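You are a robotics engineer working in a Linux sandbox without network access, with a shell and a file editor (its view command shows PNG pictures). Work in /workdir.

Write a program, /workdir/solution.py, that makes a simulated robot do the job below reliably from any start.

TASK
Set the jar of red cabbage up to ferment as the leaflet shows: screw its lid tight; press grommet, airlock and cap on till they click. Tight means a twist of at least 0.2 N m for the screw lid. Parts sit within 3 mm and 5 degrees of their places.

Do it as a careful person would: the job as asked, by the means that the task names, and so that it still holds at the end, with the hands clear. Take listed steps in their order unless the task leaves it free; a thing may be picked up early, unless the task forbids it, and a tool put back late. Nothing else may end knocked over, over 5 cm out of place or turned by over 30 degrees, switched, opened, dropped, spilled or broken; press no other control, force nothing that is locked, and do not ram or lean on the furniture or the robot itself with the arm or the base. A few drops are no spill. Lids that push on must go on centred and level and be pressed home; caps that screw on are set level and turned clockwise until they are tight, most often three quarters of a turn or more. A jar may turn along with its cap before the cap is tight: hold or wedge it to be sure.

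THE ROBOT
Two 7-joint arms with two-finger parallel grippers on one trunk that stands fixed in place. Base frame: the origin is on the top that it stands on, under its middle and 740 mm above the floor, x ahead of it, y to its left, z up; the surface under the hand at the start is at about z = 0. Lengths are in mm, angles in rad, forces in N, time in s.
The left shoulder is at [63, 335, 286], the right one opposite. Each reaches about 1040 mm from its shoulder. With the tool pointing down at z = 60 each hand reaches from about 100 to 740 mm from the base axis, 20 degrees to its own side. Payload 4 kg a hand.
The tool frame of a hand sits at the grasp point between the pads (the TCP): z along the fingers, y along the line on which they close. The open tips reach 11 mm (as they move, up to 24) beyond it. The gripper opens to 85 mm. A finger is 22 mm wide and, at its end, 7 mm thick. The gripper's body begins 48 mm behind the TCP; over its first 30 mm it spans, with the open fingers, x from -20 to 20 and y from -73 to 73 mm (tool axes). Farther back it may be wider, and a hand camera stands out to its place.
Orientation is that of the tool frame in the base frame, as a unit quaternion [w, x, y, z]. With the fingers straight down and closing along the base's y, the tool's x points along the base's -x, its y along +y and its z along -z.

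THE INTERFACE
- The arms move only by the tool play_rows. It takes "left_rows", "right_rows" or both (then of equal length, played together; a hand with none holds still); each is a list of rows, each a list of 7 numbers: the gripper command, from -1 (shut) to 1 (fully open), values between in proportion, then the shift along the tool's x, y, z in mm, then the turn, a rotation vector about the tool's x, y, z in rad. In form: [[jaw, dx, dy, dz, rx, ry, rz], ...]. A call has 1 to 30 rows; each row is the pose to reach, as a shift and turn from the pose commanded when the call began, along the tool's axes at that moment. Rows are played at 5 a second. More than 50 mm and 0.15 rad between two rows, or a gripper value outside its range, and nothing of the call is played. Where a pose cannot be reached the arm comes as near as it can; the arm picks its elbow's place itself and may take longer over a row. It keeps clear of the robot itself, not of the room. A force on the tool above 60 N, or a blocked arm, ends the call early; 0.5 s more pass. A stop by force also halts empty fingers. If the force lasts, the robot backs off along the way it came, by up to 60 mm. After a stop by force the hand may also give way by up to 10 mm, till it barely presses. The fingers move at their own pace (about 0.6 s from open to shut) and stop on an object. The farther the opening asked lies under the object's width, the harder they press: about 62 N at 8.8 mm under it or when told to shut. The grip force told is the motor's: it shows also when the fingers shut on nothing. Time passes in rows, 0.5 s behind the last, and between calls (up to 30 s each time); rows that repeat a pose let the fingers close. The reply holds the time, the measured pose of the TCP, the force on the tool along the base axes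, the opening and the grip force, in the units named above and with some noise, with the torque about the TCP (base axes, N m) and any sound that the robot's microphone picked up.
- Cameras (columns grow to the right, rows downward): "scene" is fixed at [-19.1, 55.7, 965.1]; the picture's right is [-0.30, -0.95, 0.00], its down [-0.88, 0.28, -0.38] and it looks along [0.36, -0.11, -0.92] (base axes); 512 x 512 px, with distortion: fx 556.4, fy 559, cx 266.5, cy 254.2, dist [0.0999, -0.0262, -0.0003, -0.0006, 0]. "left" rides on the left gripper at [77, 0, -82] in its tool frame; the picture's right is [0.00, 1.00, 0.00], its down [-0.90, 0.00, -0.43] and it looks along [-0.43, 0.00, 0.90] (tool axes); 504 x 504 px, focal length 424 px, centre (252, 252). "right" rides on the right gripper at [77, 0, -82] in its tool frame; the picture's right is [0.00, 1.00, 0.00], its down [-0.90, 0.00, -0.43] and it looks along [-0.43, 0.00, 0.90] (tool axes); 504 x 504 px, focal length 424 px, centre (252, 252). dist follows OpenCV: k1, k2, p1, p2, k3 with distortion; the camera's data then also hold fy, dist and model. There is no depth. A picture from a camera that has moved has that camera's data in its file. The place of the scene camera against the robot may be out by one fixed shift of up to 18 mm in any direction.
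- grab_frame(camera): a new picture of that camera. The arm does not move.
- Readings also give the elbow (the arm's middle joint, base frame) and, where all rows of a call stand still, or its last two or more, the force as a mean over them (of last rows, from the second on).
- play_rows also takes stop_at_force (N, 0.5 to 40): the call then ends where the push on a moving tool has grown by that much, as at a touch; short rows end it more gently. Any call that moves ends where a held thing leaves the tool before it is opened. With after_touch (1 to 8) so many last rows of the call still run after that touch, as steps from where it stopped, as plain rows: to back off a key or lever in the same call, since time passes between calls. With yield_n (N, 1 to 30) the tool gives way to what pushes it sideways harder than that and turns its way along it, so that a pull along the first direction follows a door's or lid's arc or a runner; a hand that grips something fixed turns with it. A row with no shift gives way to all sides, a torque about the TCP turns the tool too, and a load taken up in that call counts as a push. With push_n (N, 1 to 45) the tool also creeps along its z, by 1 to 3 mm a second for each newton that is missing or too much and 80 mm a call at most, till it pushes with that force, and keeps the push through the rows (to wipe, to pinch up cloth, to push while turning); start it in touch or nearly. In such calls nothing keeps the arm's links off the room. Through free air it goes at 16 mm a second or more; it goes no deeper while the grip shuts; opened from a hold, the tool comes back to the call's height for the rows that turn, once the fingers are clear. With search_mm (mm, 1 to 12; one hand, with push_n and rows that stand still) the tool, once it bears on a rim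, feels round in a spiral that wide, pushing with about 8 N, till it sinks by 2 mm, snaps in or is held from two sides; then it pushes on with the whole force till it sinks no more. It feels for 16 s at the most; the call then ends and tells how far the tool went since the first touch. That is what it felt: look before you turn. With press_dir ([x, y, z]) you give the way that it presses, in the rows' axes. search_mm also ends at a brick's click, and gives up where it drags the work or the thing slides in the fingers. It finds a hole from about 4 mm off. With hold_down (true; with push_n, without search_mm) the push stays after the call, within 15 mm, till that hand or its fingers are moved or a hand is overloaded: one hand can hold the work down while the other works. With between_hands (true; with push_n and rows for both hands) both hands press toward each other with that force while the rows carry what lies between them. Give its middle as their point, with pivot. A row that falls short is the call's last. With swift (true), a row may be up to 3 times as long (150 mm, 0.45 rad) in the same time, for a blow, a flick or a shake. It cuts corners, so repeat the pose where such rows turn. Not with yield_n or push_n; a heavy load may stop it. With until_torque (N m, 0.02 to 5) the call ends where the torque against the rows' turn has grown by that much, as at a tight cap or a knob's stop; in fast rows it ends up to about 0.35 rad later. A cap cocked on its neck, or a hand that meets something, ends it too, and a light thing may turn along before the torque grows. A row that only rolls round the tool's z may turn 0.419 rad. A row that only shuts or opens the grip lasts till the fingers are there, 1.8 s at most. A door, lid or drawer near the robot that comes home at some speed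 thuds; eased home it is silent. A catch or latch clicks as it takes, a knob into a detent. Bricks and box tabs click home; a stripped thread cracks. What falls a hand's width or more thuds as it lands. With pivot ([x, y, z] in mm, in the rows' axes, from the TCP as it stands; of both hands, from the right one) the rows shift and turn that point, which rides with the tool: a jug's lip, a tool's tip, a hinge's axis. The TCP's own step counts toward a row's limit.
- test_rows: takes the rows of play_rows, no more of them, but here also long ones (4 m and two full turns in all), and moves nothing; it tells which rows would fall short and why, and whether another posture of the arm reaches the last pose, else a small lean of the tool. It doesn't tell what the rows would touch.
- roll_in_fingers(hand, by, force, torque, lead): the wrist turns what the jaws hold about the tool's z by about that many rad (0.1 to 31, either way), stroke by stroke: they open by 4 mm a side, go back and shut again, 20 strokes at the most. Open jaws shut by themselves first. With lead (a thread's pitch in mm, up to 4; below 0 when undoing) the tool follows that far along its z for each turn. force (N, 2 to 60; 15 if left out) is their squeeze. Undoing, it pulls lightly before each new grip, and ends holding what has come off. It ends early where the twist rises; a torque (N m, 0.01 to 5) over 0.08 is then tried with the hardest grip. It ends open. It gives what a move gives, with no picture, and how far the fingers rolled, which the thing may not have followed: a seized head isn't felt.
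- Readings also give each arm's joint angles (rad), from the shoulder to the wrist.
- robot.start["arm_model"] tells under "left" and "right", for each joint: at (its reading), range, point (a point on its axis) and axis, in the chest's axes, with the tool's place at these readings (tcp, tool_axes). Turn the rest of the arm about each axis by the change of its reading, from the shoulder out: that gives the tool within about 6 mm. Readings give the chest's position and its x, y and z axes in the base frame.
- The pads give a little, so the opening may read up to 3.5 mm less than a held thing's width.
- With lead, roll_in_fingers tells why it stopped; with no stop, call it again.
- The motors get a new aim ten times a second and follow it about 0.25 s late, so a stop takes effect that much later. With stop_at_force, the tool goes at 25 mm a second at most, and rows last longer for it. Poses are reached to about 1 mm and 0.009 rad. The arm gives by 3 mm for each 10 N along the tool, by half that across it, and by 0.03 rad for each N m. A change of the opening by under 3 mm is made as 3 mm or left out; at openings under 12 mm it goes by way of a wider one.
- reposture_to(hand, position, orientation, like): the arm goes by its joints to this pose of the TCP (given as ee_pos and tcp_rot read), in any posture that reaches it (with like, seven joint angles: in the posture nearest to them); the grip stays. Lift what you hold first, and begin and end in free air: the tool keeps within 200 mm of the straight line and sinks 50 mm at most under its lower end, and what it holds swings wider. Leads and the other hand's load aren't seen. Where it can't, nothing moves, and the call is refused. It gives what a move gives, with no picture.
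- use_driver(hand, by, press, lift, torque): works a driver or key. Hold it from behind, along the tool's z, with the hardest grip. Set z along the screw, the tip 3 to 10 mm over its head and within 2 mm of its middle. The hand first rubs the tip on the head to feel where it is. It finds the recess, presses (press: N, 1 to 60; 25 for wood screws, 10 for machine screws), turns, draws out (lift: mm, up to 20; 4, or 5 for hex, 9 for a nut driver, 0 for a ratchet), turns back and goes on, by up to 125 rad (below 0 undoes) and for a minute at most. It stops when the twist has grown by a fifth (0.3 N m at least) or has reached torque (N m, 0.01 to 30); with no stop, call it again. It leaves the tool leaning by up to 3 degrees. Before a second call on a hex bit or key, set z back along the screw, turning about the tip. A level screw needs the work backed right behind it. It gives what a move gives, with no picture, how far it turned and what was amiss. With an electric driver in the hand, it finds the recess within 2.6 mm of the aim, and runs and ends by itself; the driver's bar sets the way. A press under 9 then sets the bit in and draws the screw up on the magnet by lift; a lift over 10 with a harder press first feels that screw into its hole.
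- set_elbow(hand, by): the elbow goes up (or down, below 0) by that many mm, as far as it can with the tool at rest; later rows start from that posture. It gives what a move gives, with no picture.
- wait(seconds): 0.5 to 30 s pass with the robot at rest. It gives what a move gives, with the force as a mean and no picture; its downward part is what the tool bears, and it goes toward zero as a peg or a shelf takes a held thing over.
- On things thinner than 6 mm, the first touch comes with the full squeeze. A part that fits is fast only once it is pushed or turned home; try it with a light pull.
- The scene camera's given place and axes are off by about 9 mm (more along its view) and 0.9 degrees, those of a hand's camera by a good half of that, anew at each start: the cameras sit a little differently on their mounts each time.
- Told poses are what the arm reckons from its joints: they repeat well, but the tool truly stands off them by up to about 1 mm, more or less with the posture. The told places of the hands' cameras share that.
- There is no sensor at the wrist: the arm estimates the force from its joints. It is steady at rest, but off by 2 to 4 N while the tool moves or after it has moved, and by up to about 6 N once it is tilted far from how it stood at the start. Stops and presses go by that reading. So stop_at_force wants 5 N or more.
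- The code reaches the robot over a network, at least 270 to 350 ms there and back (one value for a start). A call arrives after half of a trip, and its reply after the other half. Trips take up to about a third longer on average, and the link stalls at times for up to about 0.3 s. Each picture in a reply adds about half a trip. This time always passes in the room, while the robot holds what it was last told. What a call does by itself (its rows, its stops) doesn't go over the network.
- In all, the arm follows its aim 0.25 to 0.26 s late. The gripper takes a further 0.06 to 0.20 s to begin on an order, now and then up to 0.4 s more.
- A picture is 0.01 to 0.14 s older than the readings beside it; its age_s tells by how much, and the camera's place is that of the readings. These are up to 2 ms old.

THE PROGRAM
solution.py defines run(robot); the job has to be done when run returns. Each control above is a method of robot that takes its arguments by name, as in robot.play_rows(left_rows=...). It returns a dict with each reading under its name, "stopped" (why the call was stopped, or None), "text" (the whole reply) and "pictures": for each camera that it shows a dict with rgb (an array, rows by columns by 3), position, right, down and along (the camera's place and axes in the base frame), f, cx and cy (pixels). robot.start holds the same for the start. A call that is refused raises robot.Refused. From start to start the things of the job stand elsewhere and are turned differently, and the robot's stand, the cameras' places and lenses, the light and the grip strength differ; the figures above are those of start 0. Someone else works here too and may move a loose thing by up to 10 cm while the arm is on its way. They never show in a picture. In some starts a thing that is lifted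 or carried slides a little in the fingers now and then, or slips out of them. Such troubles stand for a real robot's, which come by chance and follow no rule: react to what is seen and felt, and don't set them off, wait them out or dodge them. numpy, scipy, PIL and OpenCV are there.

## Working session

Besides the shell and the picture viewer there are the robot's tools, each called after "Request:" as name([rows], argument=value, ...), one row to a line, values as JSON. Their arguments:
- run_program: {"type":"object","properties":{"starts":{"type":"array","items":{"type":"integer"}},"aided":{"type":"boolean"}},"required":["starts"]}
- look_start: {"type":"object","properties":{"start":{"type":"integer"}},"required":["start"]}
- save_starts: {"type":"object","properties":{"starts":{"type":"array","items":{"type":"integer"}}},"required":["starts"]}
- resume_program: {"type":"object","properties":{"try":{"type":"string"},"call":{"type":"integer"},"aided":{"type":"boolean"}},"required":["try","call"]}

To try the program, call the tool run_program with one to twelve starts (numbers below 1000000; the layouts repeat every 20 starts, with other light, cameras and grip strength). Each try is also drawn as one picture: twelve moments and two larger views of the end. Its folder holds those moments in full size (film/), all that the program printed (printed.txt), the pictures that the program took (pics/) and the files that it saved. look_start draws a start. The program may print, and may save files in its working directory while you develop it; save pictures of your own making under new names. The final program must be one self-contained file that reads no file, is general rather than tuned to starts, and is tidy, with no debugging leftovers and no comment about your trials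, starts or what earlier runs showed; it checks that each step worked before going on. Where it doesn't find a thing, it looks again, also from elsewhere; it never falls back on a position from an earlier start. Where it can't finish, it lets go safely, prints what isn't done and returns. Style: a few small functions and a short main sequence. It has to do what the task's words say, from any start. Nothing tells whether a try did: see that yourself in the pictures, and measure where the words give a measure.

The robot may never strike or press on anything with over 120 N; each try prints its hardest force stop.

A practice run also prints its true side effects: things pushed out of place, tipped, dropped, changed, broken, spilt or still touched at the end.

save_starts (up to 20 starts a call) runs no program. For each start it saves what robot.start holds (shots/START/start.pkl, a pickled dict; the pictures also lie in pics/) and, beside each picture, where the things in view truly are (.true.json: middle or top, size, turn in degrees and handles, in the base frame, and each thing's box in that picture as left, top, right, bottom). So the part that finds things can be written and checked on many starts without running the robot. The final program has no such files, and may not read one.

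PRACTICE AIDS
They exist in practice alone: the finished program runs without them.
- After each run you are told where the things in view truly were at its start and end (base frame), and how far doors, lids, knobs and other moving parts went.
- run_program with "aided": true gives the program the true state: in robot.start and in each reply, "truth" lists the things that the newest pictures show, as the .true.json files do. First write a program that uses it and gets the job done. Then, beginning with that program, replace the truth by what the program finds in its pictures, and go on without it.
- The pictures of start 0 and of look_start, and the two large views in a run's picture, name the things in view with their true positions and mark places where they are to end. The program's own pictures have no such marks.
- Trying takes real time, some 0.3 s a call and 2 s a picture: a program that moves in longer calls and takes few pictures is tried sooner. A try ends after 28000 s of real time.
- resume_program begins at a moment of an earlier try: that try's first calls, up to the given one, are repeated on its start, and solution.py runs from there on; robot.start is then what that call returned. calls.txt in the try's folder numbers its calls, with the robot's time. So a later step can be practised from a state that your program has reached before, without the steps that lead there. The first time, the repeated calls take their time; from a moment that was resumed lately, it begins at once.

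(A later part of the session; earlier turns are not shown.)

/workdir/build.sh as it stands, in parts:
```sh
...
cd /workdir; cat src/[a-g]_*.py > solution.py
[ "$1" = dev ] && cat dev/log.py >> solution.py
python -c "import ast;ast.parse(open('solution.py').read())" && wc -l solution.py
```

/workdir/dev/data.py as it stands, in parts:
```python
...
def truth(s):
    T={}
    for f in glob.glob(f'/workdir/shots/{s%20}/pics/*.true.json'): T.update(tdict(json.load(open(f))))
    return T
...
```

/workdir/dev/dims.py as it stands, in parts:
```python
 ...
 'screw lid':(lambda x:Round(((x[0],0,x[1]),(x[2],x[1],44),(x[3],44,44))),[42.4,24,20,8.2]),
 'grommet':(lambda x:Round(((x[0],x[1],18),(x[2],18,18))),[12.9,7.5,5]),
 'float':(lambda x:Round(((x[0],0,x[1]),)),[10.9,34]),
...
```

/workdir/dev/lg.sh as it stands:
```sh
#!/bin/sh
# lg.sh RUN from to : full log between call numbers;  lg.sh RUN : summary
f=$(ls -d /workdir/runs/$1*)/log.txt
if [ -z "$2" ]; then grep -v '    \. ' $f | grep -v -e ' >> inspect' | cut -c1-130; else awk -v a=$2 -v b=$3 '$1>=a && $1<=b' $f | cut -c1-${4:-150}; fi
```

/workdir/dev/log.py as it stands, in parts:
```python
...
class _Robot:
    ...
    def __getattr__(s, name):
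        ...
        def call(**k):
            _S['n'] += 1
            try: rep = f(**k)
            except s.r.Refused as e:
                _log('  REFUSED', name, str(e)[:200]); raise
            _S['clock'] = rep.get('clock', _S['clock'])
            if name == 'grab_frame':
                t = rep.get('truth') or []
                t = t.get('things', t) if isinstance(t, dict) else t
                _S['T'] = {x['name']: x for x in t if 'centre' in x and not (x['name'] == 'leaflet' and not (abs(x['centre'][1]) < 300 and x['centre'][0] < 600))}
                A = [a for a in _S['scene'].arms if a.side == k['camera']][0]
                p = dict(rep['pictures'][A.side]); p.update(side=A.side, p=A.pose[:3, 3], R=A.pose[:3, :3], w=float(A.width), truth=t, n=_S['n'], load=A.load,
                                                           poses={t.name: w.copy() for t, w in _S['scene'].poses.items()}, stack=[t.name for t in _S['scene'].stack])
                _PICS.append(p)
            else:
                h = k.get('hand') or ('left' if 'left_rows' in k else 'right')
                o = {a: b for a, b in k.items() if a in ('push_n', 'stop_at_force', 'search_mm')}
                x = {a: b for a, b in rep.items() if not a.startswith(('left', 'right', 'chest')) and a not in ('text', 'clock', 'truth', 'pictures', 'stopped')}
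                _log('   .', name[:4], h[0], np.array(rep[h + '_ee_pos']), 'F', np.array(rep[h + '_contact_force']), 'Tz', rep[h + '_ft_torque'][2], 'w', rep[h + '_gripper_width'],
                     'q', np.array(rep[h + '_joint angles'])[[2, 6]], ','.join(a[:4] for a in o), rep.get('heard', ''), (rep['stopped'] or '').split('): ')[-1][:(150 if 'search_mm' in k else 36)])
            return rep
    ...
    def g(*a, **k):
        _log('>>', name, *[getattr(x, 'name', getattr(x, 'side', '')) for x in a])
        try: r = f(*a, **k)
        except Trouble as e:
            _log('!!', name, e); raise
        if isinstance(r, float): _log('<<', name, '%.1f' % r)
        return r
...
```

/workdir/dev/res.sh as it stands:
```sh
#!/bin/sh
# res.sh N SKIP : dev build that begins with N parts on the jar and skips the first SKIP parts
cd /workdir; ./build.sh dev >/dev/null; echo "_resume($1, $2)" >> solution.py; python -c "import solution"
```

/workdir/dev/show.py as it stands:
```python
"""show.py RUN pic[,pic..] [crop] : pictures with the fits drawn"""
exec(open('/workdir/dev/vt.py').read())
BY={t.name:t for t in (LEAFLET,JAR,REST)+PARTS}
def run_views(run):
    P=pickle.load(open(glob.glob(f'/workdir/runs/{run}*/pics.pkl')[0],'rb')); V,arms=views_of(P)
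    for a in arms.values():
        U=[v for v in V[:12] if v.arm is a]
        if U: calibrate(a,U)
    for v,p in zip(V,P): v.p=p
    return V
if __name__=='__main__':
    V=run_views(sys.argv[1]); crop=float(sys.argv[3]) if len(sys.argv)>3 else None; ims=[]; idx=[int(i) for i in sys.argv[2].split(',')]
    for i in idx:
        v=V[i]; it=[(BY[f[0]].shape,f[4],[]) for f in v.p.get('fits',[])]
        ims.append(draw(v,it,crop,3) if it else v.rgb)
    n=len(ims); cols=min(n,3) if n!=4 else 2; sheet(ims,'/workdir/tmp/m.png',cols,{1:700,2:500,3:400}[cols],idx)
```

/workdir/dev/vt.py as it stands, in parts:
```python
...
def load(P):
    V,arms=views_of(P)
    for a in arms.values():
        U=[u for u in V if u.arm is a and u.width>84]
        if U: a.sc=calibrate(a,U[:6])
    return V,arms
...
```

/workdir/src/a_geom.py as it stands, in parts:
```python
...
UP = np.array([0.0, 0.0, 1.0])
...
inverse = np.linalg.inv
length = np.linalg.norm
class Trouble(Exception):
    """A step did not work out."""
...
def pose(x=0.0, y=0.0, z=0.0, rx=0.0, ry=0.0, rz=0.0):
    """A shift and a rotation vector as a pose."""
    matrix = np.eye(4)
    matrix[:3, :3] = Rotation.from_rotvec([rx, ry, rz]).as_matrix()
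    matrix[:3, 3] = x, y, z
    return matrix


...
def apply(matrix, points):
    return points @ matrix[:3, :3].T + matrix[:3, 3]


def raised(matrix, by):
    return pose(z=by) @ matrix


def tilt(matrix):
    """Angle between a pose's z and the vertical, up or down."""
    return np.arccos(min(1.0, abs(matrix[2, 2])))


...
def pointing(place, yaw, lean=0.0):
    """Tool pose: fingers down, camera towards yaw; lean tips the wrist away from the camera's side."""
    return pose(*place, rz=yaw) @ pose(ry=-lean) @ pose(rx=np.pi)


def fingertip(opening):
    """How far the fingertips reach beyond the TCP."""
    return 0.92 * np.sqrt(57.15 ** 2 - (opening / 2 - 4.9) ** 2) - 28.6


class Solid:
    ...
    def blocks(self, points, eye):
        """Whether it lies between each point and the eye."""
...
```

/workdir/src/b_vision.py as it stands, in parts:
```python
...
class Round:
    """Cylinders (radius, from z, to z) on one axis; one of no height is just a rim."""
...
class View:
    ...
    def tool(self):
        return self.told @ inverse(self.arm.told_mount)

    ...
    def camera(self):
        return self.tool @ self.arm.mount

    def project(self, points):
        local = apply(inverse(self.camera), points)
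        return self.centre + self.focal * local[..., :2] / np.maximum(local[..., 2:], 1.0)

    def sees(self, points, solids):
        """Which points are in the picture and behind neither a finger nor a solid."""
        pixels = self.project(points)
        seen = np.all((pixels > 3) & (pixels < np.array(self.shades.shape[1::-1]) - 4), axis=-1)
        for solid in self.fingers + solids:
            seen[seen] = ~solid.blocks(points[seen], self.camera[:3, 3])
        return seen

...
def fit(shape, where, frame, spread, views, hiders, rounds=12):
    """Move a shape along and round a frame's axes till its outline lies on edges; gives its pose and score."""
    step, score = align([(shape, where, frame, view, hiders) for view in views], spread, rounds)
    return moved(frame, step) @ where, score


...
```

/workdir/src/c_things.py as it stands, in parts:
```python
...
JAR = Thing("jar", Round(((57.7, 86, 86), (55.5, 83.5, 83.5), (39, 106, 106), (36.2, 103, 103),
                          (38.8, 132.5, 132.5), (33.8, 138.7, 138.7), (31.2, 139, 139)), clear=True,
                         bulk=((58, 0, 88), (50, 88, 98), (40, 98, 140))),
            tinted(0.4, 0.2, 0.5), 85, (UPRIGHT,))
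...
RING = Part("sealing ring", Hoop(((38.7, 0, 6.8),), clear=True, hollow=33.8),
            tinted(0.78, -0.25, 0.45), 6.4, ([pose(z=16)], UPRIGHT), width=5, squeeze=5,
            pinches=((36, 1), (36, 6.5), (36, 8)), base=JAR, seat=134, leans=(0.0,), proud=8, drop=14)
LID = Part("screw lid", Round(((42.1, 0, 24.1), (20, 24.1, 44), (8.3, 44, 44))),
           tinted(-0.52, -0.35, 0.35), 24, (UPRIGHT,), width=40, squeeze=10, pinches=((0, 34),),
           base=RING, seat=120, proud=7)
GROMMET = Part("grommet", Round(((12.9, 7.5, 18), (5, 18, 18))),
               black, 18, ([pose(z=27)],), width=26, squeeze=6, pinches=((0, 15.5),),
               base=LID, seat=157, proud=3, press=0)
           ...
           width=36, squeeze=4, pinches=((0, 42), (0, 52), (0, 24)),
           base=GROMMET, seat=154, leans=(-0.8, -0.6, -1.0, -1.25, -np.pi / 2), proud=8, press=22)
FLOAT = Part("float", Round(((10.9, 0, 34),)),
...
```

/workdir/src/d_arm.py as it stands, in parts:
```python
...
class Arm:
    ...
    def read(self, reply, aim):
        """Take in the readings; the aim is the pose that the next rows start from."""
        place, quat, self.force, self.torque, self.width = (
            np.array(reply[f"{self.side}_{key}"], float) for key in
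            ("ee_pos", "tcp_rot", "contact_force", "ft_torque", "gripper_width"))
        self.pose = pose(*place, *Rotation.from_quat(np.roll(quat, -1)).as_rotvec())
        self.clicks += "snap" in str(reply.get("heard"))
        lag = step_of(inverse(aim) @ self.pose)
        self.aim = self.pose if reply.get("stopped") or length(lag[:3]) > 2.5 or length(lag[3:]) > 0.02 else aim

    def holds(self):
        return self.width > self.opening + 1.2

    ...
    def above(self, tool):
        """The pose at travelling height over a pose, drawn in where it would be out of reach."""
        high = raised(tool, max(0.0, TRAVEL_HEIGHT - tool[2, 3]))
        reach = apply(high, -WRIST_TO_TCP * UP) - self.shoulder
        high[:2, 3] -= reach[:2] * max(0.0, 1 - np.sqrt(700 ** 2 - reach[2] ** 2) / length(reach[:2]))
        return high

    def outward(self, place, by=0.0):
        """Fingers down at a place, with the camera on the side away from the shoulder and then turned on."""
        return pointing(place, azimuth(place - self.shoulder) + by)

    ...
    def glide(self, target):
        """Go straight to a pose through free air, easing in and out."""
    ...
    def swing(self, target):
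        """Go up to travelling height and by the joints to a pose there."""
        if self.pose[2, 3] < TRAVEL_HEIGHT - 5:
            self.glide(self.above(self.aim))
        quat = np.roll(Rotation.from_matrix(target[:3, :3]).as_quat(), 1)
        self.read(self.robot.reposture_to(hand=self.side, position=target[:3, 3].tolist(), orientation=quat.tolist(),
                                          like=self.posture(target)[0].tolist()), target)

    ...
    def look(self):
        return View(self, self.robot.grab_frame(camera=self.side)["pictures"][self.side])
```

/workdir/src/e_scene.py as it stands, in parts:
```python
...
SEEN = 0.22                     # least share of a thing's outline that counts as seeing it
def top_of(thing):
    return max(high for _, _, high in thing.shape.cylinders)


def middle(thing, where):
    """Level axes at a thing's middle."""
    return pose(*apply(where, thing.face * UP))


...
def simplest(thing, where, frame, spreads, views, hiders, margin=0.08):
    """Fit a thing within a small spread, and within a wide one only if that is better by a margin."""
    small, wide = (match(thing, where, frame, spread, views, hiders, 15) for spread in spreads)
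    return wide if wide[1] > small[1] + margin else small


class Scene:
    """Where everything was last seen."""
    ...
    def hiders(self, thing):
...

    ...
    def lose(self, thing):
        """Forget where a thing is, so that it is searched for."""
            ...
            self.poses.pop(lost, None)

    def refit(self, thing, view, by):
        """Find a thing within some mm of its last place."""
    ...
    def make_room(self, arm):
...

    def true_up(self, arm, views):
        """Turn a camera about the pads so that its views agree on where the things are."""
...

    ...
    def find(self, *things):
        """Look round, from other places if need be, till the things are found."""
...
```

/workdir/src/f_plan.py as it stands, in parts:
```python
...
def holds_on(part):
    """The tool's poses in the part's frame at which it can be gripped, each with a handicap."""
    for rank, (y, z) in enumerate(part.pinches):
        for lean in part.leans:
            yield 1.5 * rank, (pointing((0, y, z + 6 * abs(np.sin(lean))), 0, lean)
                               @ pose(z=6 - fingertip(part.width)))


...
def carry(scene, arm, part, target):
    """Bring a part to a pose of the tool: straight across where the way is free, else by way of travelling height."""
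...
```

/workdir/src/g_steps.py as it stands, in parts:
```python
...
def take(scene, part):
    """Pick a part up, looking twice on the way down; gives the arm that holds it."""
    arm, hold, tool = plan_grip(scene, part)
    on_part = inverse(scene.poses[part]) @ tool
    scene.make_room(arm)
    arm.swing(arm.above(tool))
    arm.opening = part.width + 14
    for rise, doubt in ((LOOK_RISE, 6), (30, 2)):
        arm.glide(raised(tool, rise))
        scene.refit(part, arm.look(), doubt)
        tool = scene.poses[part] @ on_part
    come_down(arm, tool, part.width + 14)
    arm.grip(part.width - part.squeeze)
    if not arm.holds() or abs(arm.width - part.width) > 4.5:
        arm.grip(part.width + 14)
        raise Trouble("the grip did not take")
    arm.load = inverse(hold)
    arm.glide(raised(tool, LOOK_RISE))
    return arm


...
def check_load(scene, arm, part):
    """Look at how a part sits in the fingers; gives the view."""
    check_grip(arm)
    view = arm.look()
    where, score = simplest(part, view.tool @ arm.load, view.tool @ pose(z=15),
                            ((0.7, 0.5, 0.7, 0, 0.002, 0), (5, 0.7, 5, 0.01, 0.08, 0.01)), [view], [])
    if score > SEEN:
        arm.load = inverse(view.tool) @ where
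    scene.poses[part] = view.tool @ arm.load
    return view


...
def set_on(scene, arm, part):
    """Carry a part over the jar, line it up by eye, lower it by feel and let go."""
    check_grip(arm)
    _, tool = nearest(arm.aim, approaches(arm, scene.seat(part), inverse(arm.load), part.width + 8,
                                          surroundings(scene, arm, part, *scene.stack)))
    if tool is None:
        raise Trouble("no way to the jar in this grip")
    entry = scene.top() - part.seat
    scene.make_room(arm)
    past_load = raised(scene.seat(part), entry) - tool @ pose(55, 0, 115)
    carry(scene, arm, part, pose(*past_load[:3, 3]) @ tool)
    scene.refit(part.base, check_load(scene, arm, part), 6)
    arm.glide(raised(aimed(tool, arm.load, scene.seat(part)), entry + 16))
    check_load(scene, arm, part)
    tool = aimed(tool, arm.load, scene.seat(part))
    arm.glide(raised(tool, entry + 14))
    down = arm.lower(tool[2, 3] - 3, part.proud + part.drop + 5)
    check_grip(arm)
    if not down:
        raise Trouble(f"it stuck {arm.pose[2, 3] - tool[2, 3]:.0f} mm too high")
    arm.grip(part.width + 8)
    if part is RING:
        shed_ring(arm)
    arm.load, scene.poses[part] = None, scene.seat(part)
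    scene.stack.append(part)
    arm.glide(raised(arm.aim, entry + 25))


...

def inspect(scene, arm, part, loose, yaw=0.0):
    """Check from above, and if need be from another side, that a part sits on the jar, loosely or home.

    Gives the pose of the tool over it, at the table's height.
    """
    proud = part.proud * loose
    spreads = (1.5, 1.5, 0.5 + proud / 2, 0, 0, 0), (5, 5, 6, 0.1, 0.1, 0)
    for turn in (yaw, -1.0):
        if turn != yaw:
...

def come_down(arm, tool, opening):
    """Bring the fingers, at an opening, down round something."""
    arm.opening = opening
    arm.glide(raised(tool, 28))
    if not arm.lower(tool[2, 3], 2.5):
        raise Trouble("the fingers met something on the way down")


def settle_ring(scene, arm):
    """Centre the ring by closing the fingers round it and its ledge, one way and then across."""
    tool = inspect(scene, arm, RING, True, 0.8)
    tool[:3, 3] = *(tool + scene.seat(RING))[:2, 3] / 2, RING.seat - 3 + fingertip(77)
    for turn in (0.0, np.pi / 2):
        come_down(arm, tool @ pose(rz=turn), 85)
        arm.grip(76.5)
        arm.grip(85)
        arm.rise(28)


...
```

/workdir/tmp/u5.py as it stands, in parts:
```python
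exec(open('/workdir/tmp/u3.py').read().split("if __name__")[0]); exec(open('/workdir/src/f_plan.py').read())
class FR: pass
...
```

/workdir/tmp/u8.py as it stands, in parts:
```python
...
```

```bash
cd /workdir && python - <<'E'
def sub(f,a,b,n=1):
    s=open(f).read(); assert a in s,(f,a); open(f,'w').write(s.replace(a,b,n))
sub('src/b_vision.py','''        pixels = self.project(points)
        seen = np.all((pixels > 3) & (pixels < np.array(self.shades.shape[1::-1]) - 4), axis=-1)
        for solid in self.fingers + solids:
            seen[seen] = ~solid.blocks(points[seen], self.camera[:3, 3])
''','''        pixels, eye = self.project(points), self.camera[:3, 3]
        seen = np.all((pixels > 3) & (pixels < np.array(self.shades.shape[1::-1]) - 4), axis=-1)
        for solid in (self.fingers + solids) * bool(seen.any()):
            seen[seen] = ~solid.blocks(points[seen], eye)
''')
E
python tmp/u8.py 028_start2 020 2>&1 | cut -c1-230; dev/res.sh 4 4; sed -n 211,213p runs/029_start3/calls.txt
```

```text
028_start2 flet 44 3 !0.64 | jar 26 1 | rest 58 1 | grid 49 2 | ight 61 1 | ring 51 1 |  lid 68 1 | mmet 69 1 |  cup 55 1 !0.72 | loat 48 2 |  cap 59 1 72s
020 flet 49 3 !0.69 | jar 30 1 | rest 67 1 | grid 53 1 | ight 65 1 | ring 47 1 |  lid 76 0 | mmet 66 1 |  cup 57 2 !0.91 | loat 55 1 |  cap 58 1 65s
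211 600.5 s play_rows
212 603.3 s play_rows
213 605.8 s play_rows
```

Request:
resume_program(try="runs/029_start3", call=213, aided=true)

```text
start 3: the program ran to its end; ended at 1366 s after 251 calls; force stops 0; side effects: pickle airlock is still touched; picture: runs/030_start3/film.png
truly, at the start (base frame, mm): jar of red cabbage middle [301.0, 64.0, 70.0], turned -95.0 degrees; press grid middle [403.0, -177.0, 16.0], turned -14.0 degrees; stoneware weight middle [305.0, -236.0, 13.0], turned 117.0 degrees; sealing ring middle [256.0, 210.0, 19.0], turned -89.0 degrees; float middle [30.0, 125.0, 17.0], turned 179.0 degrees; screw lid middle [173.0, -60.0, 22.0], turned 178.0 degrees; grommet middle [367.0, 185.0, 36.0], turned -89.0 degrees; airlock cup middle [272.0, 357.0, 18.0], turned -53.0 degrees; airlock cap middle [192.0, 56.0, 8.0], turned 24.0 degrees; leaflet middle [518.0, 166.0, 133.0], turned -88.0 degrees; drying rest middle [301.0, 211.0, 17.0], turned -89.0 degrees; leaflet middle [721.0, 230.0, 133.0], turned 90.0 degrees; knurled nut middle [255.0, -440.0, 205.0], turned -90.0 degrees
truly, at the end (base frame, mm): jar of red cabbage middle [301.0, 66.0, 70.0], turned -96.0 degrees; float middle [30.0, 125.0, 17.0], turned 179.0 degrees; screw lid middle [301.0, 66.0, 142.0], turned -10.0 degrees; grommet middle [301.0, 66.0, 166.0], turned -90.0 degrees; airlock cup middle [227.0, 85.0, 306.0], turned 165.0 degrees; airlock cap middle [192.0, 56.0, 8.0], turned 24.0 degrees; drying rest middle [301.0, 211.0, 17.0], turned -89.0 degrees; leaflet middle [518.0, 166.0, 133.0], turned -88.0 degrees
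grommet: the grip did not take
grommet: the grip did not take
grommet: it does not sit right
airlock cup: the grommet is not where it was
airlock cup: the grommet is not where it was
airlock cup: the grommet is not where it was
airlock cup: the grommet is not where it was
Not done from this on: airlock cup
```

```bash
cd /workdir; cat > dev/l2.sh <<'E'
#!/bin/sh
# compact full log between call numbers
/workdir/dev/lg.sh $1 $2 $3 170 | grep -v -e search -e ' repo ' | sed 's/  */ /g; s/\. play //; s/the torque grew.*/TQ/; s/the force on the tool.*/FS/; s/ Tz [^ ]*//; s/ q \[[^]]*\]//; s/\[ /[/g; s/ \]/]/g'
E
chmod +x dev/l2.sh; dev/lg.sh 030 | grep -v search | sed 's/  */ /g' | head -42
```

```text
 0 0 >> survey 
 28 686 >> take grommet
 31 726 fit pic12 grommet 0.85 moved [0.1 0.4 0. ] tilt 0.0 err [-0.5 1.3 0. ] true [367.0, 185.0, 36.0] tilt 0
 33 728 fit pic13 grommet 0.80 moved [ 0.1 -0.2 0. ] tilt 0.0 err [-0.5 1.1 0. ] true [367.0, 185.0, 36.0] tilt 0
 37 737 !! take the grip did not take
 38 740 >> take grommet
 42 747 fit pic14 grommet 0.89 moved [-0.3 0.3 0. ] tilt 0.0 err [-0.7 0.4 0. ] true [367.0, 186.0, 36.0] tilt 0
 44 749 fit pic15 grommet 0.83 moved [0. 0. 0.] tilt 0.0 err [-0.7 0.4 0. ] true [367.0, 186.0, 36.0] tilt 0
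 48 758 !! take the grip did not take
 49 761 >> take grommet
 53 769 fit pic16 grommet 0.86 moved [-0.9 0.1 0. ] tilt 0.0 err [-0.6 0.5 0. ] true [366.0, 186.0, 36.0] tilt 0
 55 772 fit pic17 grommet 0.82 moved [0.2 0.1 0. ] tilt 0.0 err [-0.4 0.6 0. ] true [366.0, 186.0, 36.0] tilt 0
 59 780 >> set_on right grommet
 62 785 fit pic18 grommet 0.52/35/51 moved [-0.7 -8.8 -8.2] tilt 5.9 err [-1.2 -6.2 -8.2] true [301.0, 10.0, 255.0] tilt 0
 62 785 fit pic18 screw lid 0.72 moved [-0.5 -0. 0. ] tilt 0.0 err [-0.8 0.1 0. ] true [301.0, 66.0, 142.0] tilt 0
 64 788 fit pic19 grommet 0.59/58/60 moved [-0.1 -0.5 -0.3] tilt 0.9 err [-1.1 -6.3 -9.2] true [301.0, 72.0, 198.0] tilt 6
 68 796 >> press right grommet
 72 803 fit pic20 screw lid 0.51 moved [-0.2 -0.1 0. ] tilt 0.0 err [-1. 0.1 0. ] true [301.0, 66.0, 142.0] tilt 0
 72 803 fit pic20 grommet 0.78/63/78 moved [-0.4 7.3 4.5] tilt 2.5 err [-1.1 0.6 -1. ] true [301.0, 73.0, 173.0] tilt 0
 72 803 >> survey 
104 917 fit pic33 screw lid 0.46 moved [-0.5 0. 0. ] tilt 0.0 err [-1. 0.3 0. ] true [301.0, 66.0, 142.0] tilt 0
104 917 fit pic33 grommet 0.72/13/71 moved [-0.2 7.8 5.2] tilt 2.8 err [-0.8 1.1 -0.3] true [301.0, 73.0, 173.0] tilt 0
104 917 !! inspect it does not sit right
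104 917 !! press it does not sit right
105 920 >> take grommet
109 932 fit pic34 grommet 0.78 moved [ 0.1 -0.4 0. ] tilt 2.8 err [-0.7 0.8 -0.3] true [301.0, 73.0, 173.0] tilt 0
111 934 fit pic35 grommet 0.70 moved [0.1 0.4 0. ] tilt 2.8 err [-0.6 1.2 -0.3] true [301.0, 73.0, 173.0] tilt 0
115 943 >> set_on right grommet
118 947 fit pic36 grommet 0.72/57/72 moved [ 1.9 -3.3 -1.9] tilt 5.7 err [ 0.1 -1.8 -2.7] true [328.0, 18.0, 256.0] tilt 3
118 947 fit pic36 screw lid 0.62 moved [ 0.3 -0.2 0. ] tilt 0.0 err [-0.7 0.1 0. ] true [301.0, 66.0, 142.0] tilt 0
120 949 fit pic37 grommet 0.67/67/67 moved [-0.1 0.3 0.5] tilt 1.0 err [ 0.1 -1.1 -2.6] true [299.0, 68.0, 192.0] tilt 4
124 957 >> press right grommet
128 966 fit pic38 screw lid 0.52 moved [-0.1 0.4 0. ] tilt 0.0 err [-0.8 0.5 0. ] true [301.0, 66.0, 142.0] tilt 0
128 966 fit pic38 grommet 0.49/31/49 moved [-1.4 -1.2 -1.8] tilt 18.6 err [-1.8 -2.5 -5.8] true [301.0, 65.0, 171.0] tilt 25
128 966 >> survey 
160 1078 fit pic51 screw lid 0.42 moved [-1.1 0.3 0. ] tilt 0.0 err [-1.6 0.4 0. ] true [301.0, 66.0, 142.0] tilt 0
160 1078 fit pic51 grommet 0.31/31/39 moved [-0.9 -3.7 -3.2] tilt 0.0 err [-2.5 -2.3 -6.7] true [301.0, 65.0, 171.0] tilt 25
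176 1105 fit pic52 screw lid 0.48 moved [ 0.6 -0.4 0. ] tilt 0.0 err [-1. -0. 0.] true [301.0, 66.0, 142.0] tilt 0
176 1105 fit pic52 grommet 0.81/81/85 moved [-0.1 0.1 -0.2] tilt 0.0 err [-1.1 0.1 -0.2] true [301.0, 66.0, 166.0] tilt 0
176 1105 >> take airlock cup
180 1116 fit pic53 airlock cup 0.47 moved [ 0.7 -0.1 0. ] tilt 90.0 err [0. 0.5 0. ] true [272.0, 357.0, 18.0] tilt 90
182 1119 fit pic54 airlock cup 0.48 moved [-0.1 0.2 0. ] tilt 90.0 err [-0.1 0.8 0. ] true [272.0, 357.0, 18.0] tilt 90
```

```bash
cd /workdir && dev/l2.sh 030 34 37; dev/l2.sh 030 45 48;  dev/l2.sh 030 56 68; dev/l2.sh 030 160 200; python dev/show.py 030 18,19,38,54,55,56
```

```text
 34 730 r [366.8 186.1 87.5] F [1.5 -1.1 1.9] w 40.3 
 35 733 r [366.7 186. 59.7] F [0. -2.4 3.2] w 40.3 stop 
 36 735 r [366.8 186. 60.1] F [1.3 -1.1 3.9] w 21.2 
 37 737 r [366.8 186. 60.] F [0.9 -0.6 2.3] w 39.9 
 37 737 !! take the grip did not take
 45 751 r [366.1 186.3 87.8] F [1.3 -0.4 2.9] w 39.9 
 46 754 r [365.9 186.5 59.4] F [0.9 0.4 1.1] w 39.9 stop 
 47 756 r [366. 186.5 60.] F [0.9 0.3 1.8] w 21.2 
 48 758 r [366. 186.5 60.] F [0.8 0.3 1.] w 39.9 
 48 758 !! take the grip did not take
 56 774 r [365.6 186.6 87.4] F [2. -0.5 1.6] w 39.9 
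 57 776 r [365.6 186.7 59.8] F [2.7 -0.7 1.4] w 39.9 stop 
 58 778 r [365.7 186.6 59.8] F [2.7 -0.8 1.9] w 21.6 
 59 780 r [365.7 186.3 150.4] F [-0.5 -0.8 0.1] w 21.6 
 59 780 >> set_on right grommet
 60 783 r [365.9 187. 279.4] F [1.6 -0.3 2.] w 21.6 
 61 785 r [300.9 11.3 279.] F [-0.2 -0.3 -0.5] w 21.6 
 62 785 fit pic18 grommet 0.52/35/51 moved [-0.7 -8.8 -8.2] tilt 5.9 err [-1.2 -6.2 -8.2] true [301.0, 10.0, 255.0] tilt 0
 62 785 fit pic18 screw lid 0.72 moved [-0.5 -0. 0.] tilt 0.0 err [-0.8 0.1 0.] true [301.0, 66.0, 142.0] tilt 0
 63 788 r [300.4 70.5 221.6] F [1.1 -0.9 2.2] w 21.6 
 64 788 fit pic19 grommet 0.59/58/60 moved [-0.1 -0.5 -0.3] tilt 0.9 err [-1.1 -6.3 -9.2] true [301.0, 72.0, 198.0] tilt 6
 65 790 r [300.5 70.7 220.6] F [0.9 -1.1 1.2] w 21.6 
 66 792 r [300.6 71.2 197.1] F [1.9 -1.2 4.1] w 24.8 stop 
 67 794 r [300.9 71.2 196.3] F [0.5 -0.8 0.9] w 34.0 
 68 796 r [300.9 71.6 228.4] F [-0.4 -1.6 -1.6] w 34.0 
 68 796 >> press right grommet
 68 796 >> inspect right grommet 
160 1078 fit pic51 screw lid 0.42 moved [-1.1 0.3 0.] tilt 0.0 err [-1.6 0.4 0.] true [301.0, 66.0, 142.0] tilt 0
160 1078 fit pic51 grommet 0.31/31/39 moved [-0.9 -3.7 -3.2] tilt 0.0 err [-2.5 -2.3 -6.7] true [301.0, 65.0, 171.0] tilt 25
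161 1080 r [297.9 62.7 210.] F [1.8 -0.2 2.1] w 0.0 
162 1081 r [297.4 62.7 206.6] F [0.1 -1.6 3.1] w 0.0 stop FS
163 1083 r [298.2 62.3 205.] F [0.8 -0.8 4.1] w 0.0 
164 1084 r [298.2 62.2 204.9] F [0. -2. 8.1] w 0.0 
165 1086 r [298.1 62. 203.9] F [1.9 0.7 3.1] w 0.0 
166 1087 r [297.5 61.9 200.] F [1. -1.6 7.2] w 0.0 
167 1089 r [297.5 62. 199.9] F [0.4 -2.7 10.9] w 0.0 
168 1090 r [297.3 62. 199.9] F [0.8 -2.1 13.9] w 0.0 
169 1092 r [297.3 62. 199.8] F [0.4 -3. 17.6] w 0.0 
170 1093 r [297.4 61.7 199.6] F [0.1 -2.2 21.2] w 0.0 
171 1094 r [297. 61.3 199.2] F [0.5 -3.5 22.5] w 0.0 snap 
172 1097 r [296.6 60.9 247.1] F [-0.1 -0.8 -0.4] w 0.0 
172 1097 >> inspect right grommet 
173 1099 r [296.6 60.5 340.3] F [1.2 -1.6 -1.] w 0.0 
175 1105 r [299.6 65.8 229.5] F [1.5 -0.5 2.] w 84.8 
176 1105 fit pic52 screw lid 0.48 moved [0.6 -0.4 0.] tilt 0.0 err [-1. -0. 0.] true [301.0, 66.0, 142.0] tilt 0
176 1105 fit pic52 grommet 0.81/81/85 moved [-0.1 0.1 -0.2] tilt 0.0 err [-1.1 0.1 -0.2] true [301.0, 66.0, 166.0] tilt 0
176 1105 >> take airlock cup
177 1110 r [299.6 66. 339.9] F [1.4 -0.5 0.5] w 84.8 
179 1116 r [282. 344. 123.6] F [0. -1.2 1.8] w 50.0 
180 1116 fit pic53 airlock cup 0.47 moved [0.7 -0.1 0.] tilt 90.0 err [0. 0.5 0.] true [272.0, 357.0, 18.0] tilt 90
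181 1119 r [282.4 343.4 63.9] F [1.6 0.9 2.5] w 50.0 
182 1119 fit pic54 airlock cup 0.48 moved [-0.1 0.2 0.] tilt 90.0 err [-0.1 0.8 0.] true [272.0, 357.0, 18.0] tilt 90
183 1121 r [282.5 343.7 61.4] F [0.3 0. 3.1] w 50.0 
184 1124 r [282.7 343.5 33.] F [0.4 -0.2 2.1] w 50.0 stop 
185 1126 r [282.8 343.6 33.5] F [0.5 -0.2 2.4] w 35.3 
186 1128 r [282.2 344. 124.5] F [0.9 -2.7 -0.3] w 35.3 
186 1128 >> set_on right airlock cup
187 1131 r [260.2 296.7 340.] F [0.5 -0.1 -0.9] w 35.3 
189 1138 r [211.4 89.5 263.3] F [-1.1 -0.1 0.] w 35.3 
190 1138 fit pic55 airlock cup 0.34/34/36 moved [0.1 -0.2 0.6] tilt 0.4 err [0.1 0. -0.1] true [226.0, 86.0, 246.0] tilt 0
190 1138 fit pic55 grommet 0.00 moved [-2.2 1.5 0.] tilt 0.0 err [-3.2 1.5 0.] true [301.0, 66.0, 166.0] tilt 0
190 1138 !! set_on the grommet is not where it was
191 1141 r [211.1 89.4 323.4] F [-0.5 0.6 -2.1] w 35.3 
191 1141 >> survey 
192 1143 r [211.2 89.4 340.4] F [2.3 0.4 -1.6] w 35.3 
194 1152 l [280.2 599.7 379.8] F [1.5 -2.9 0.1] w 85.3 
```

View /workdir/tmp/m.png

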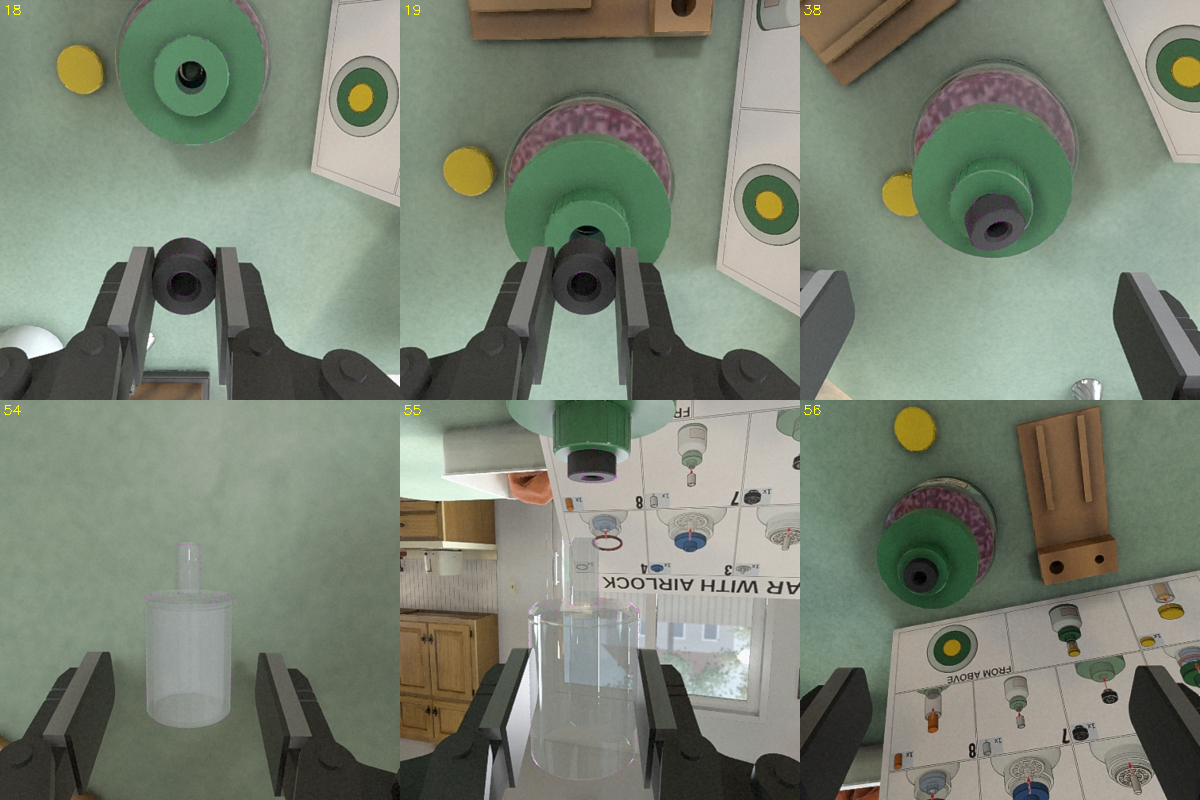

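```bash
cd /workdir
python - <<'E'
def sub(f,a,b,n=1):
    s=open(f).read(); assert a in s,(f,a); open(f,'w').write(s.replace(a,b,n))
sub('dev/show.py','''    for v,p in zip(V,P): v.p=p
''','''    for v,p in zip(V,P): v.p=p
    S=Scene.__new__(Scene); S.stack=[JAR]+[BY[n] for n in P[12]['stack'][1:]]; S.poses={BY[n]:w for n,w in P[12]['poses'].items()}
    for a in arms.values(): S.true_up(a,V[:12])
''')
sub('dev/dims.py',"""Round(((x[0],x[1],18),(x[2],18,18))),[12.9,7.5,5])""","""Round(((x[0],x[1],18),(x[2],x[3],x[3])),bulk=((12.9,7.5,15),)),[12.9,7.5,5,16.5])""")
E
python dev/dims.py 030 grommet; python - <<'E'
import pickle,glob,cv2,numpy as np
P=pickle.load(open('runs/030_start3/pics.pkl','rb'))
ims=[]
for i in (13,18,19,36,52):
    p=P[i]; g=[x for x in p['truth'] if x['name']=='grommet'][0]
    d=np.array(g['centre'])-p['position']; u=p['cx']+p['f']*d@p['right']/(d@p['along']); v=p['cy']+p['f']*d@p['down']/(d@p['along'])
    h=int(22*p['f']/(d@p['along']))
    a=cv2.getRectSubPix(p['rgb'],(2*h,2*h),(float(u),float(v)))
    ims.append(cv2.resize((255*(a/255)**0.5).astype(np.uint8),(300,300),interpolation=cv2.INTER_CUBIC))
cv2.imwrite('tmp/m.png',np.hstack(ims)[...,::-1])
E
```

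```text
grommet 12 cases
  [12.9  7.8  5.  16.8] score 0.908
  [12.9  8.1  5.1 17. ] score 0.952
  free fit: mean [-0.54  0.55 -0.1   0.78  0.88] std [0.36 0.56 0.45 0.52 0.13]
```

View /workdir/tmp/m.png

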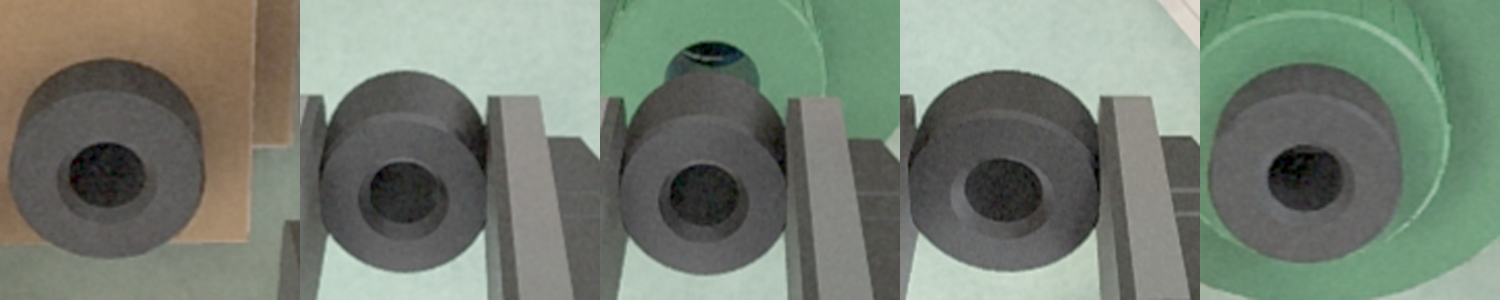

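```bash
cd /workdir && python - <<'E'
def sub(f,a,b,n=1):
    s=open(f).read(); assert a in s,(f,a); open(f,'w').write(s.replace(a,b,n))
sub('src/c_things.py','Round(((12.9, 7.5, 18), (5, 18, 18))),','Round(((12.9, 8, 18), (5.1, 17, 17)), bulk=((12.9, 7, 16.9),)),')
E
cat > tmp/u10.py <<'E'
exec(open('/workdir/dev/show.py').read().split("if __name__")[0])
V=run_views('030')
for i in (18,19,36,37):
    v=V[i]; t=v.truth['grommet']; W=v.tool@inverse(pointing((0,0,15.5),0)@pose(z=6-fingertip(26))); W[:3,3]+=t['centre']-apply(W,9*UP); print(i,v.width,t['tilt'])
    for sx in (1,1.04,1.08):
        print('  ',sx,end=' ')
        for sy in (0.84,0.88,0.92,0.96,1):
            Q=np.diag([sx,sy,1,1]); W2,sc=fit(GROMMET.shape,W@Q,v.tool@pose(z=15),(3,.7,3,.01,.08,.01),[v],[],15); print('%.2f'%sc,(apply(W2,9*UP)-t['centre']).round(1),end='')
        print()
E
python tmp/u10.py | sed 's/  */ /g'
```

```text
18 21.6 0
 1 0.76 [-0.7 1.7 1.2]0.76 [-0.8 -0.5 -1.2]0.66 [-0.8 -1.5 -2.3]0.56 [-0.9 -3.1 -4.1]0.50 [-0.3 -1.1 -1.8]
 1.04 0.72 [-0.7 0.9 0.2]0.79 [-0.9 -1.7 -2.9]0.75 [-1. -3. -4.3]0.65 [-1. -4.5 -6. ]0.55 [-0.6 -3.3 -4.7]
 1.08 0.63 [-0.8 0.3 -1. ]0.75 [-0.9 -2.7 -4.2]0.79 [-1.1 -4.2 -5.9]0.66 [-1.1 -4.2 -6.1]0.58 [-0.9 -5.1 -7. ]
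19 21.6 6
 1 0.74 [-0.7 0.9 1. ]0.74 [-0.8 -0.8 -1.3]0.68 [-0.9 -2.4 -3.5]0.57 [-1. -4.2 -5.9]0.42 [-1.1 -6.3 -9.1]
 1.04 0.70 [-0.7 0.9 0.6]0.76 [-0.9 -1.6 -2.8]0.76 [-0.9 -3. -4.7]0.63 [-1.1 -4. -6.1]0.52 [-1.1 -6.4 -9.5]
 1.08 0.68 [-0.7 0.9 0.2]0.76 [-0.9 -2.4 -4.2]0.78 [-1. -3.9 -6.2]0.69 [-1.1 -5.4 -8.4]0.55 [-1.3 -5.5 -8.6]
36 25.6 3
 1 0.43 [-0.9 1.1 0.9]0.57 [-3.8 6.4 7. ]0.66 [-2.5 3.7 4. ]0.80 [-0.9 0.4 0.2]0.85 [-0.4 -0.8 -1.4]
 1.04 0.47 [-4.7 7.6 8.4]0.57 [-3.6 6.2 6.4]0.65 [-2.7 4. 4.1]0.70 [-0.8 0.2 -0.4]0.85 [ 0.1 -1.6 -2.7]
 1.08 0.41 [-4.6 7.5 7.9]0.61 [-4.1 6.9 7.3]0.65 [-3.1 4.8 4.7]0.67 [-1.4 1.2 0.4]0.76 [ 0.4 -2.2 -3.7]
37 25.6 4
 1 0.43 [-3.5 6.1 8. ]0.57 [-3.1 6.2 7.8]0.63 [-1.8 3.3 3.9]0.72 [-0.8 1. 0.6]0.76 [-0.3 -0.3 -1.2]
 1.04 0.44 [-2.2 4.1 4.8]0.57 [-3.4 6.8 8.4]0.64 [-2.4 4.3 4.9]0.69 [-0.5 0.5 -0.4]0.75 [-0.1 -0.8 -2.4]
 1.08 0.44 [-2.4 4.4 5. ]0.56 [-3.2 6.1 7.2]0.64 [-2.6 4.5 5. ]0.66 [-1.5 2.1 1.5]0.72 [ 0.3 -1.5 -3.7]
```

```bash
cd /workdir && python - <<'E'
def sub(f,a,b,n=1):
    s=open(f).read(); assert a in s,(f,a); open(f,'w').write(s.replace(a,b,n))
sub('src/d_arm.py','''self.torque, self.width = (''','''self.torque, self.width, self.squeeze = (''')
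sub('src/d_arm.py','''"gripper_width"))''','''"gripper_width", "grasp_force"))''')
sub('src/d_arm.py','return self.width > self.opening + 1.2','return self.squeeze > 4 and self.width > 2')
sub('dev/log.py',"""'w', rep[h + '_gripper_width'],""","""'w', rep[h + '_gripper_width'], 'g%d' % rep[h + '_grasp_force'],""")
sub('src/g_steps.py','abs(arm.width - part.width) > 4.5','abs(arm.width - part.width) > 6')
sub('src/g_steps.py','''    where, score = simplest(part, view.tool @ arm.load, view.tool @ pose(z=15),
                            ((0.7, 0.5, 0.7, 0, 0.002, 0), (5, 0.7, 5, 0.01, 0.08, 0.01)), [view], [])
    if score > SEEN:
        arm.load = inverse(view.tool) @ where
''','''    squash = np.diag([1, (arm.width + 0.7) / part.width if arm.width < part.width - 2 else 1, 1, 1])
    where, score = simplest(part, view.tool @ arm.load @ squash, view.tool @ pose(z=15),
                            ((0.7, 0.5, 0.7, 0, 0.002, 0), (5, 0.7, 5, 0.01, 0.08, 0.01)), [view], [], 0.1)
    if score > SEEN:
        arm.load = inverse(view.tool) @ where @ inverse(squash)
''')
sub('src/g_steps.py','''    past_load = raised(scene.seat(part), entry) - tool @ pose(55, 0, 115)
    carry(scene, arm, part, pose(*past_load[:3, 3]) @ tool)
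''','''    past_load = pose(-55, 0, -62) if tilt(tool) < 0.55 else pose(y=60)
    carry(scene, arm, part, raised(tool, entry + 16) @ past_load)
''')
s=open('src/g_steps.py').read()
a=s.index('def inspect'); b=s.index('def come_down')
s=s[:a]+'''def sits(part, where, seat, loose):
    """Whether a part is home, or loosely in its place and ready to be brought home."""
    off = apply(where, top_of(part) * UP) - apply(seat, top_of(part) * UP)
    return (length(off[:2]) < 4 + 2 * loose and off[2] < 2.5 + part.proud * loose
            and tilt(where) < (6.5 / radius_of(part) if loose else 0.07))


def inspect(scene, arm, part, loose, yaw=0.0):
    """Check from above, and if need be from another side, that a part sits on the jar.

    Gives the pose of the tool over it, at the table's height.
    """
    proud = part.proud * loose
    spreads = (1.5, 1.5, 0.5 + proud / 2, 0, 0, 0), (5, 5, 6, 0.12, 0.12, 0)
    for turn in (yaw, -1.0):
        scene.find(JAR)
        tool = arm.outward(apply(scene.seat(part), (top_of(part) + proud + 55) * UP), turn)
        scene.make_room(arm)
        arm.swing(arm.above(tool))
        arm.opening = 85
        arm.glide(tool)
        view, lid_on = arm.look(), LID in scene.stack and not (part is LID and loose)
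        if lid_on:
            scene.refit(LID, view, 6)
        seat = scene.seat(part)
        where, score = simplest(part, raised(seat, proud / 2), middle(part, seat), spreads, [view], scene.hiders(part),
                                0.1 if loose else 0.2)
        if score > SEEN and sits(part, where, seat, loose):
            tool[:3, 3] = *apply((where + seat) / 2, top_of(part) * UP)[:2], 0
            return tool
        if turn == yaw and not lid_on:
            scene.lose(JAR)
    if loose or part.proud == 0:
        scene.stack.remove(part)
        scene.poses[part] = where
        if score < SEEN:
            scene.lose(part)
    raise Trouble("it does not sit right")


'''+s[b:]
s=s.replace('''    tool = inspect(scene, arm, RING, True, 0.8)
    tool[:3, 3] = *(tool + scene.seat(RING))[:2, 3] / 2, RING.seat - 3 + fingertip(77)
''','''    tool = raised(inspect(scene, arm, RING, True, 0.8), RING.seat - 3 + fingertip(77))
''')
open('src/g_steps.py','w').write(s)
sub('src/e_scene.py','''def middle(''','''def radius_of(thing):
    return thing.shape.cylinders[0][0]


def middle(''')
sub('src/c_things.py','base=GROMMET, seat=154, leans=(-0.8, -0.6, -1.0, -1.25, -np.pi / 2)','base=LID, seat=154, leans=(1.0, 1.25, 0.8, 1.57, -0.8, -1.0, -1.25, -1.57)')
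sub('src/f_plan.py','''        for lean in part.leans:
            yield 1.5 * rank, (pointing((0, y, z + 6 * abs(np.sin(lean))), 0, lean)
                               @ pose(z=6 - fingertip(part.width)))''','''        for order, lean in enumerate(part.leans):
            yield 1.5 * rank + 0.25 * order, (pointing((0, y, z + 6 * abs(np.sin(lean))), 0, lean)
                                              @ pose(z=6 - fingertip(part.width)))''')
E
cat tmp/u5.py; cat dev/data.py | head -30
```

```text
exec(open('/workdir/tmp/u3.py').read().split("if __name__")[0]); exec(open('/workdir/src/f_plan.py').read())
class FR: pass
def true_scene(s,cupyaw=0):
    S=blank(); T=truth(s); r=FR(); r.start=pickle.load(open(f'shots/{s}/start.pkl','rb')); S.arms=[Arm(r,'left'),Arm(r,'right')]
    for th in (LEAFLET,JAR,REST)+PARTS:
        t=T.get(TN[th.name])
        if t is None: continue
        R=pose(rz=np.radians(t['yaw']+90)) if th in(LEAFLET,REST) else pose(rz=cupyaw)@pose(ry=np.pi/2) if th is CUP else pose()
        S.poses[th]=pose(*t['centre'])@R@pose(*-np.array(MID[th.name]))
    return S
def describe(arm,hold,tool):
    return '%s yaw%4.0f lean%5.2f'%(arm.side[0],np.degrees(azimuth(tool[:,0])),np.arctan2(hold[0,2],-hold[2,2]))
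if __name__=='__main__':
  for s in range(20):
    S=true_scene(s); out=[]; t0=time.time()
    for p in PARTS:
        if p not in S.poses: continue
        if p is not CUP:
            try:
                arm,hold,tool=plan_grip(S,p); c=strain(arm,tool,hand_balls(p.width+14),surroundings(S,arm,p)); t=turn_between(tool,nearest(tool,approaches(arm,S.seat(p),hold,p.width+8,surroundings(S,arm,p,*S.stack)))[1]); out.append('%s%+.1f:%.1f%s'%(arm.side[0],np.arctan2(hold[0,2],-hold[2,2]),c,'T' if t>.1 else '')+('z%.0f'%tool[2,3] if p is RING else ''))
            except Trouble: out.append('NONE')
        S.poses[p]=S.seat(p); S.stack.append(p)
    print(s,' '.join(out),'%.0fs'%(time.time()-t0))
import pickle,glob,json,numpy as np,os
from scipy.spatial.transform import Rotation as Rot
def tdict(t):
    if isinstance(t,dict): t=t.get('things',t)
    d={}
    for x in t:
        if 'centre' not in x: continue
        n=x['name']
        if n=='leaflet' and not(abs(x['centre'][1])<300 and x['centre'][0]<600): continue
        d[n]=x
    return d
def truth(s):
    T={}
    for f in glob.glob(f'/workdir/shots/{s%20}/pics/*.true.json'): T.update(tdict(json.load(open(f))))
    return T
def shot(s):
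    st=pickle.load(open(f'/workdir/shots/{s}/start.pkl','rb')); out=[]
    for a in ('left','right'):
        p=dict(st['pictures'][a]); p.update(side=a,p=np.array(st[a+'_ee_pos']),R=Rot.from_quat(np.roll(st[a+'_tcp_rot'],-1)).as_matrix(),w=85.2); out.append(p)
    return out
def old(s):
    out=[]
    for a in ('left','right'):
        for k in range(9):
            p=pickle.load(open(f'/workdir/runs/005_start{s}/{a}_{k}.pkl','rb')); p['side']=a; out.append(p)
    return out
```

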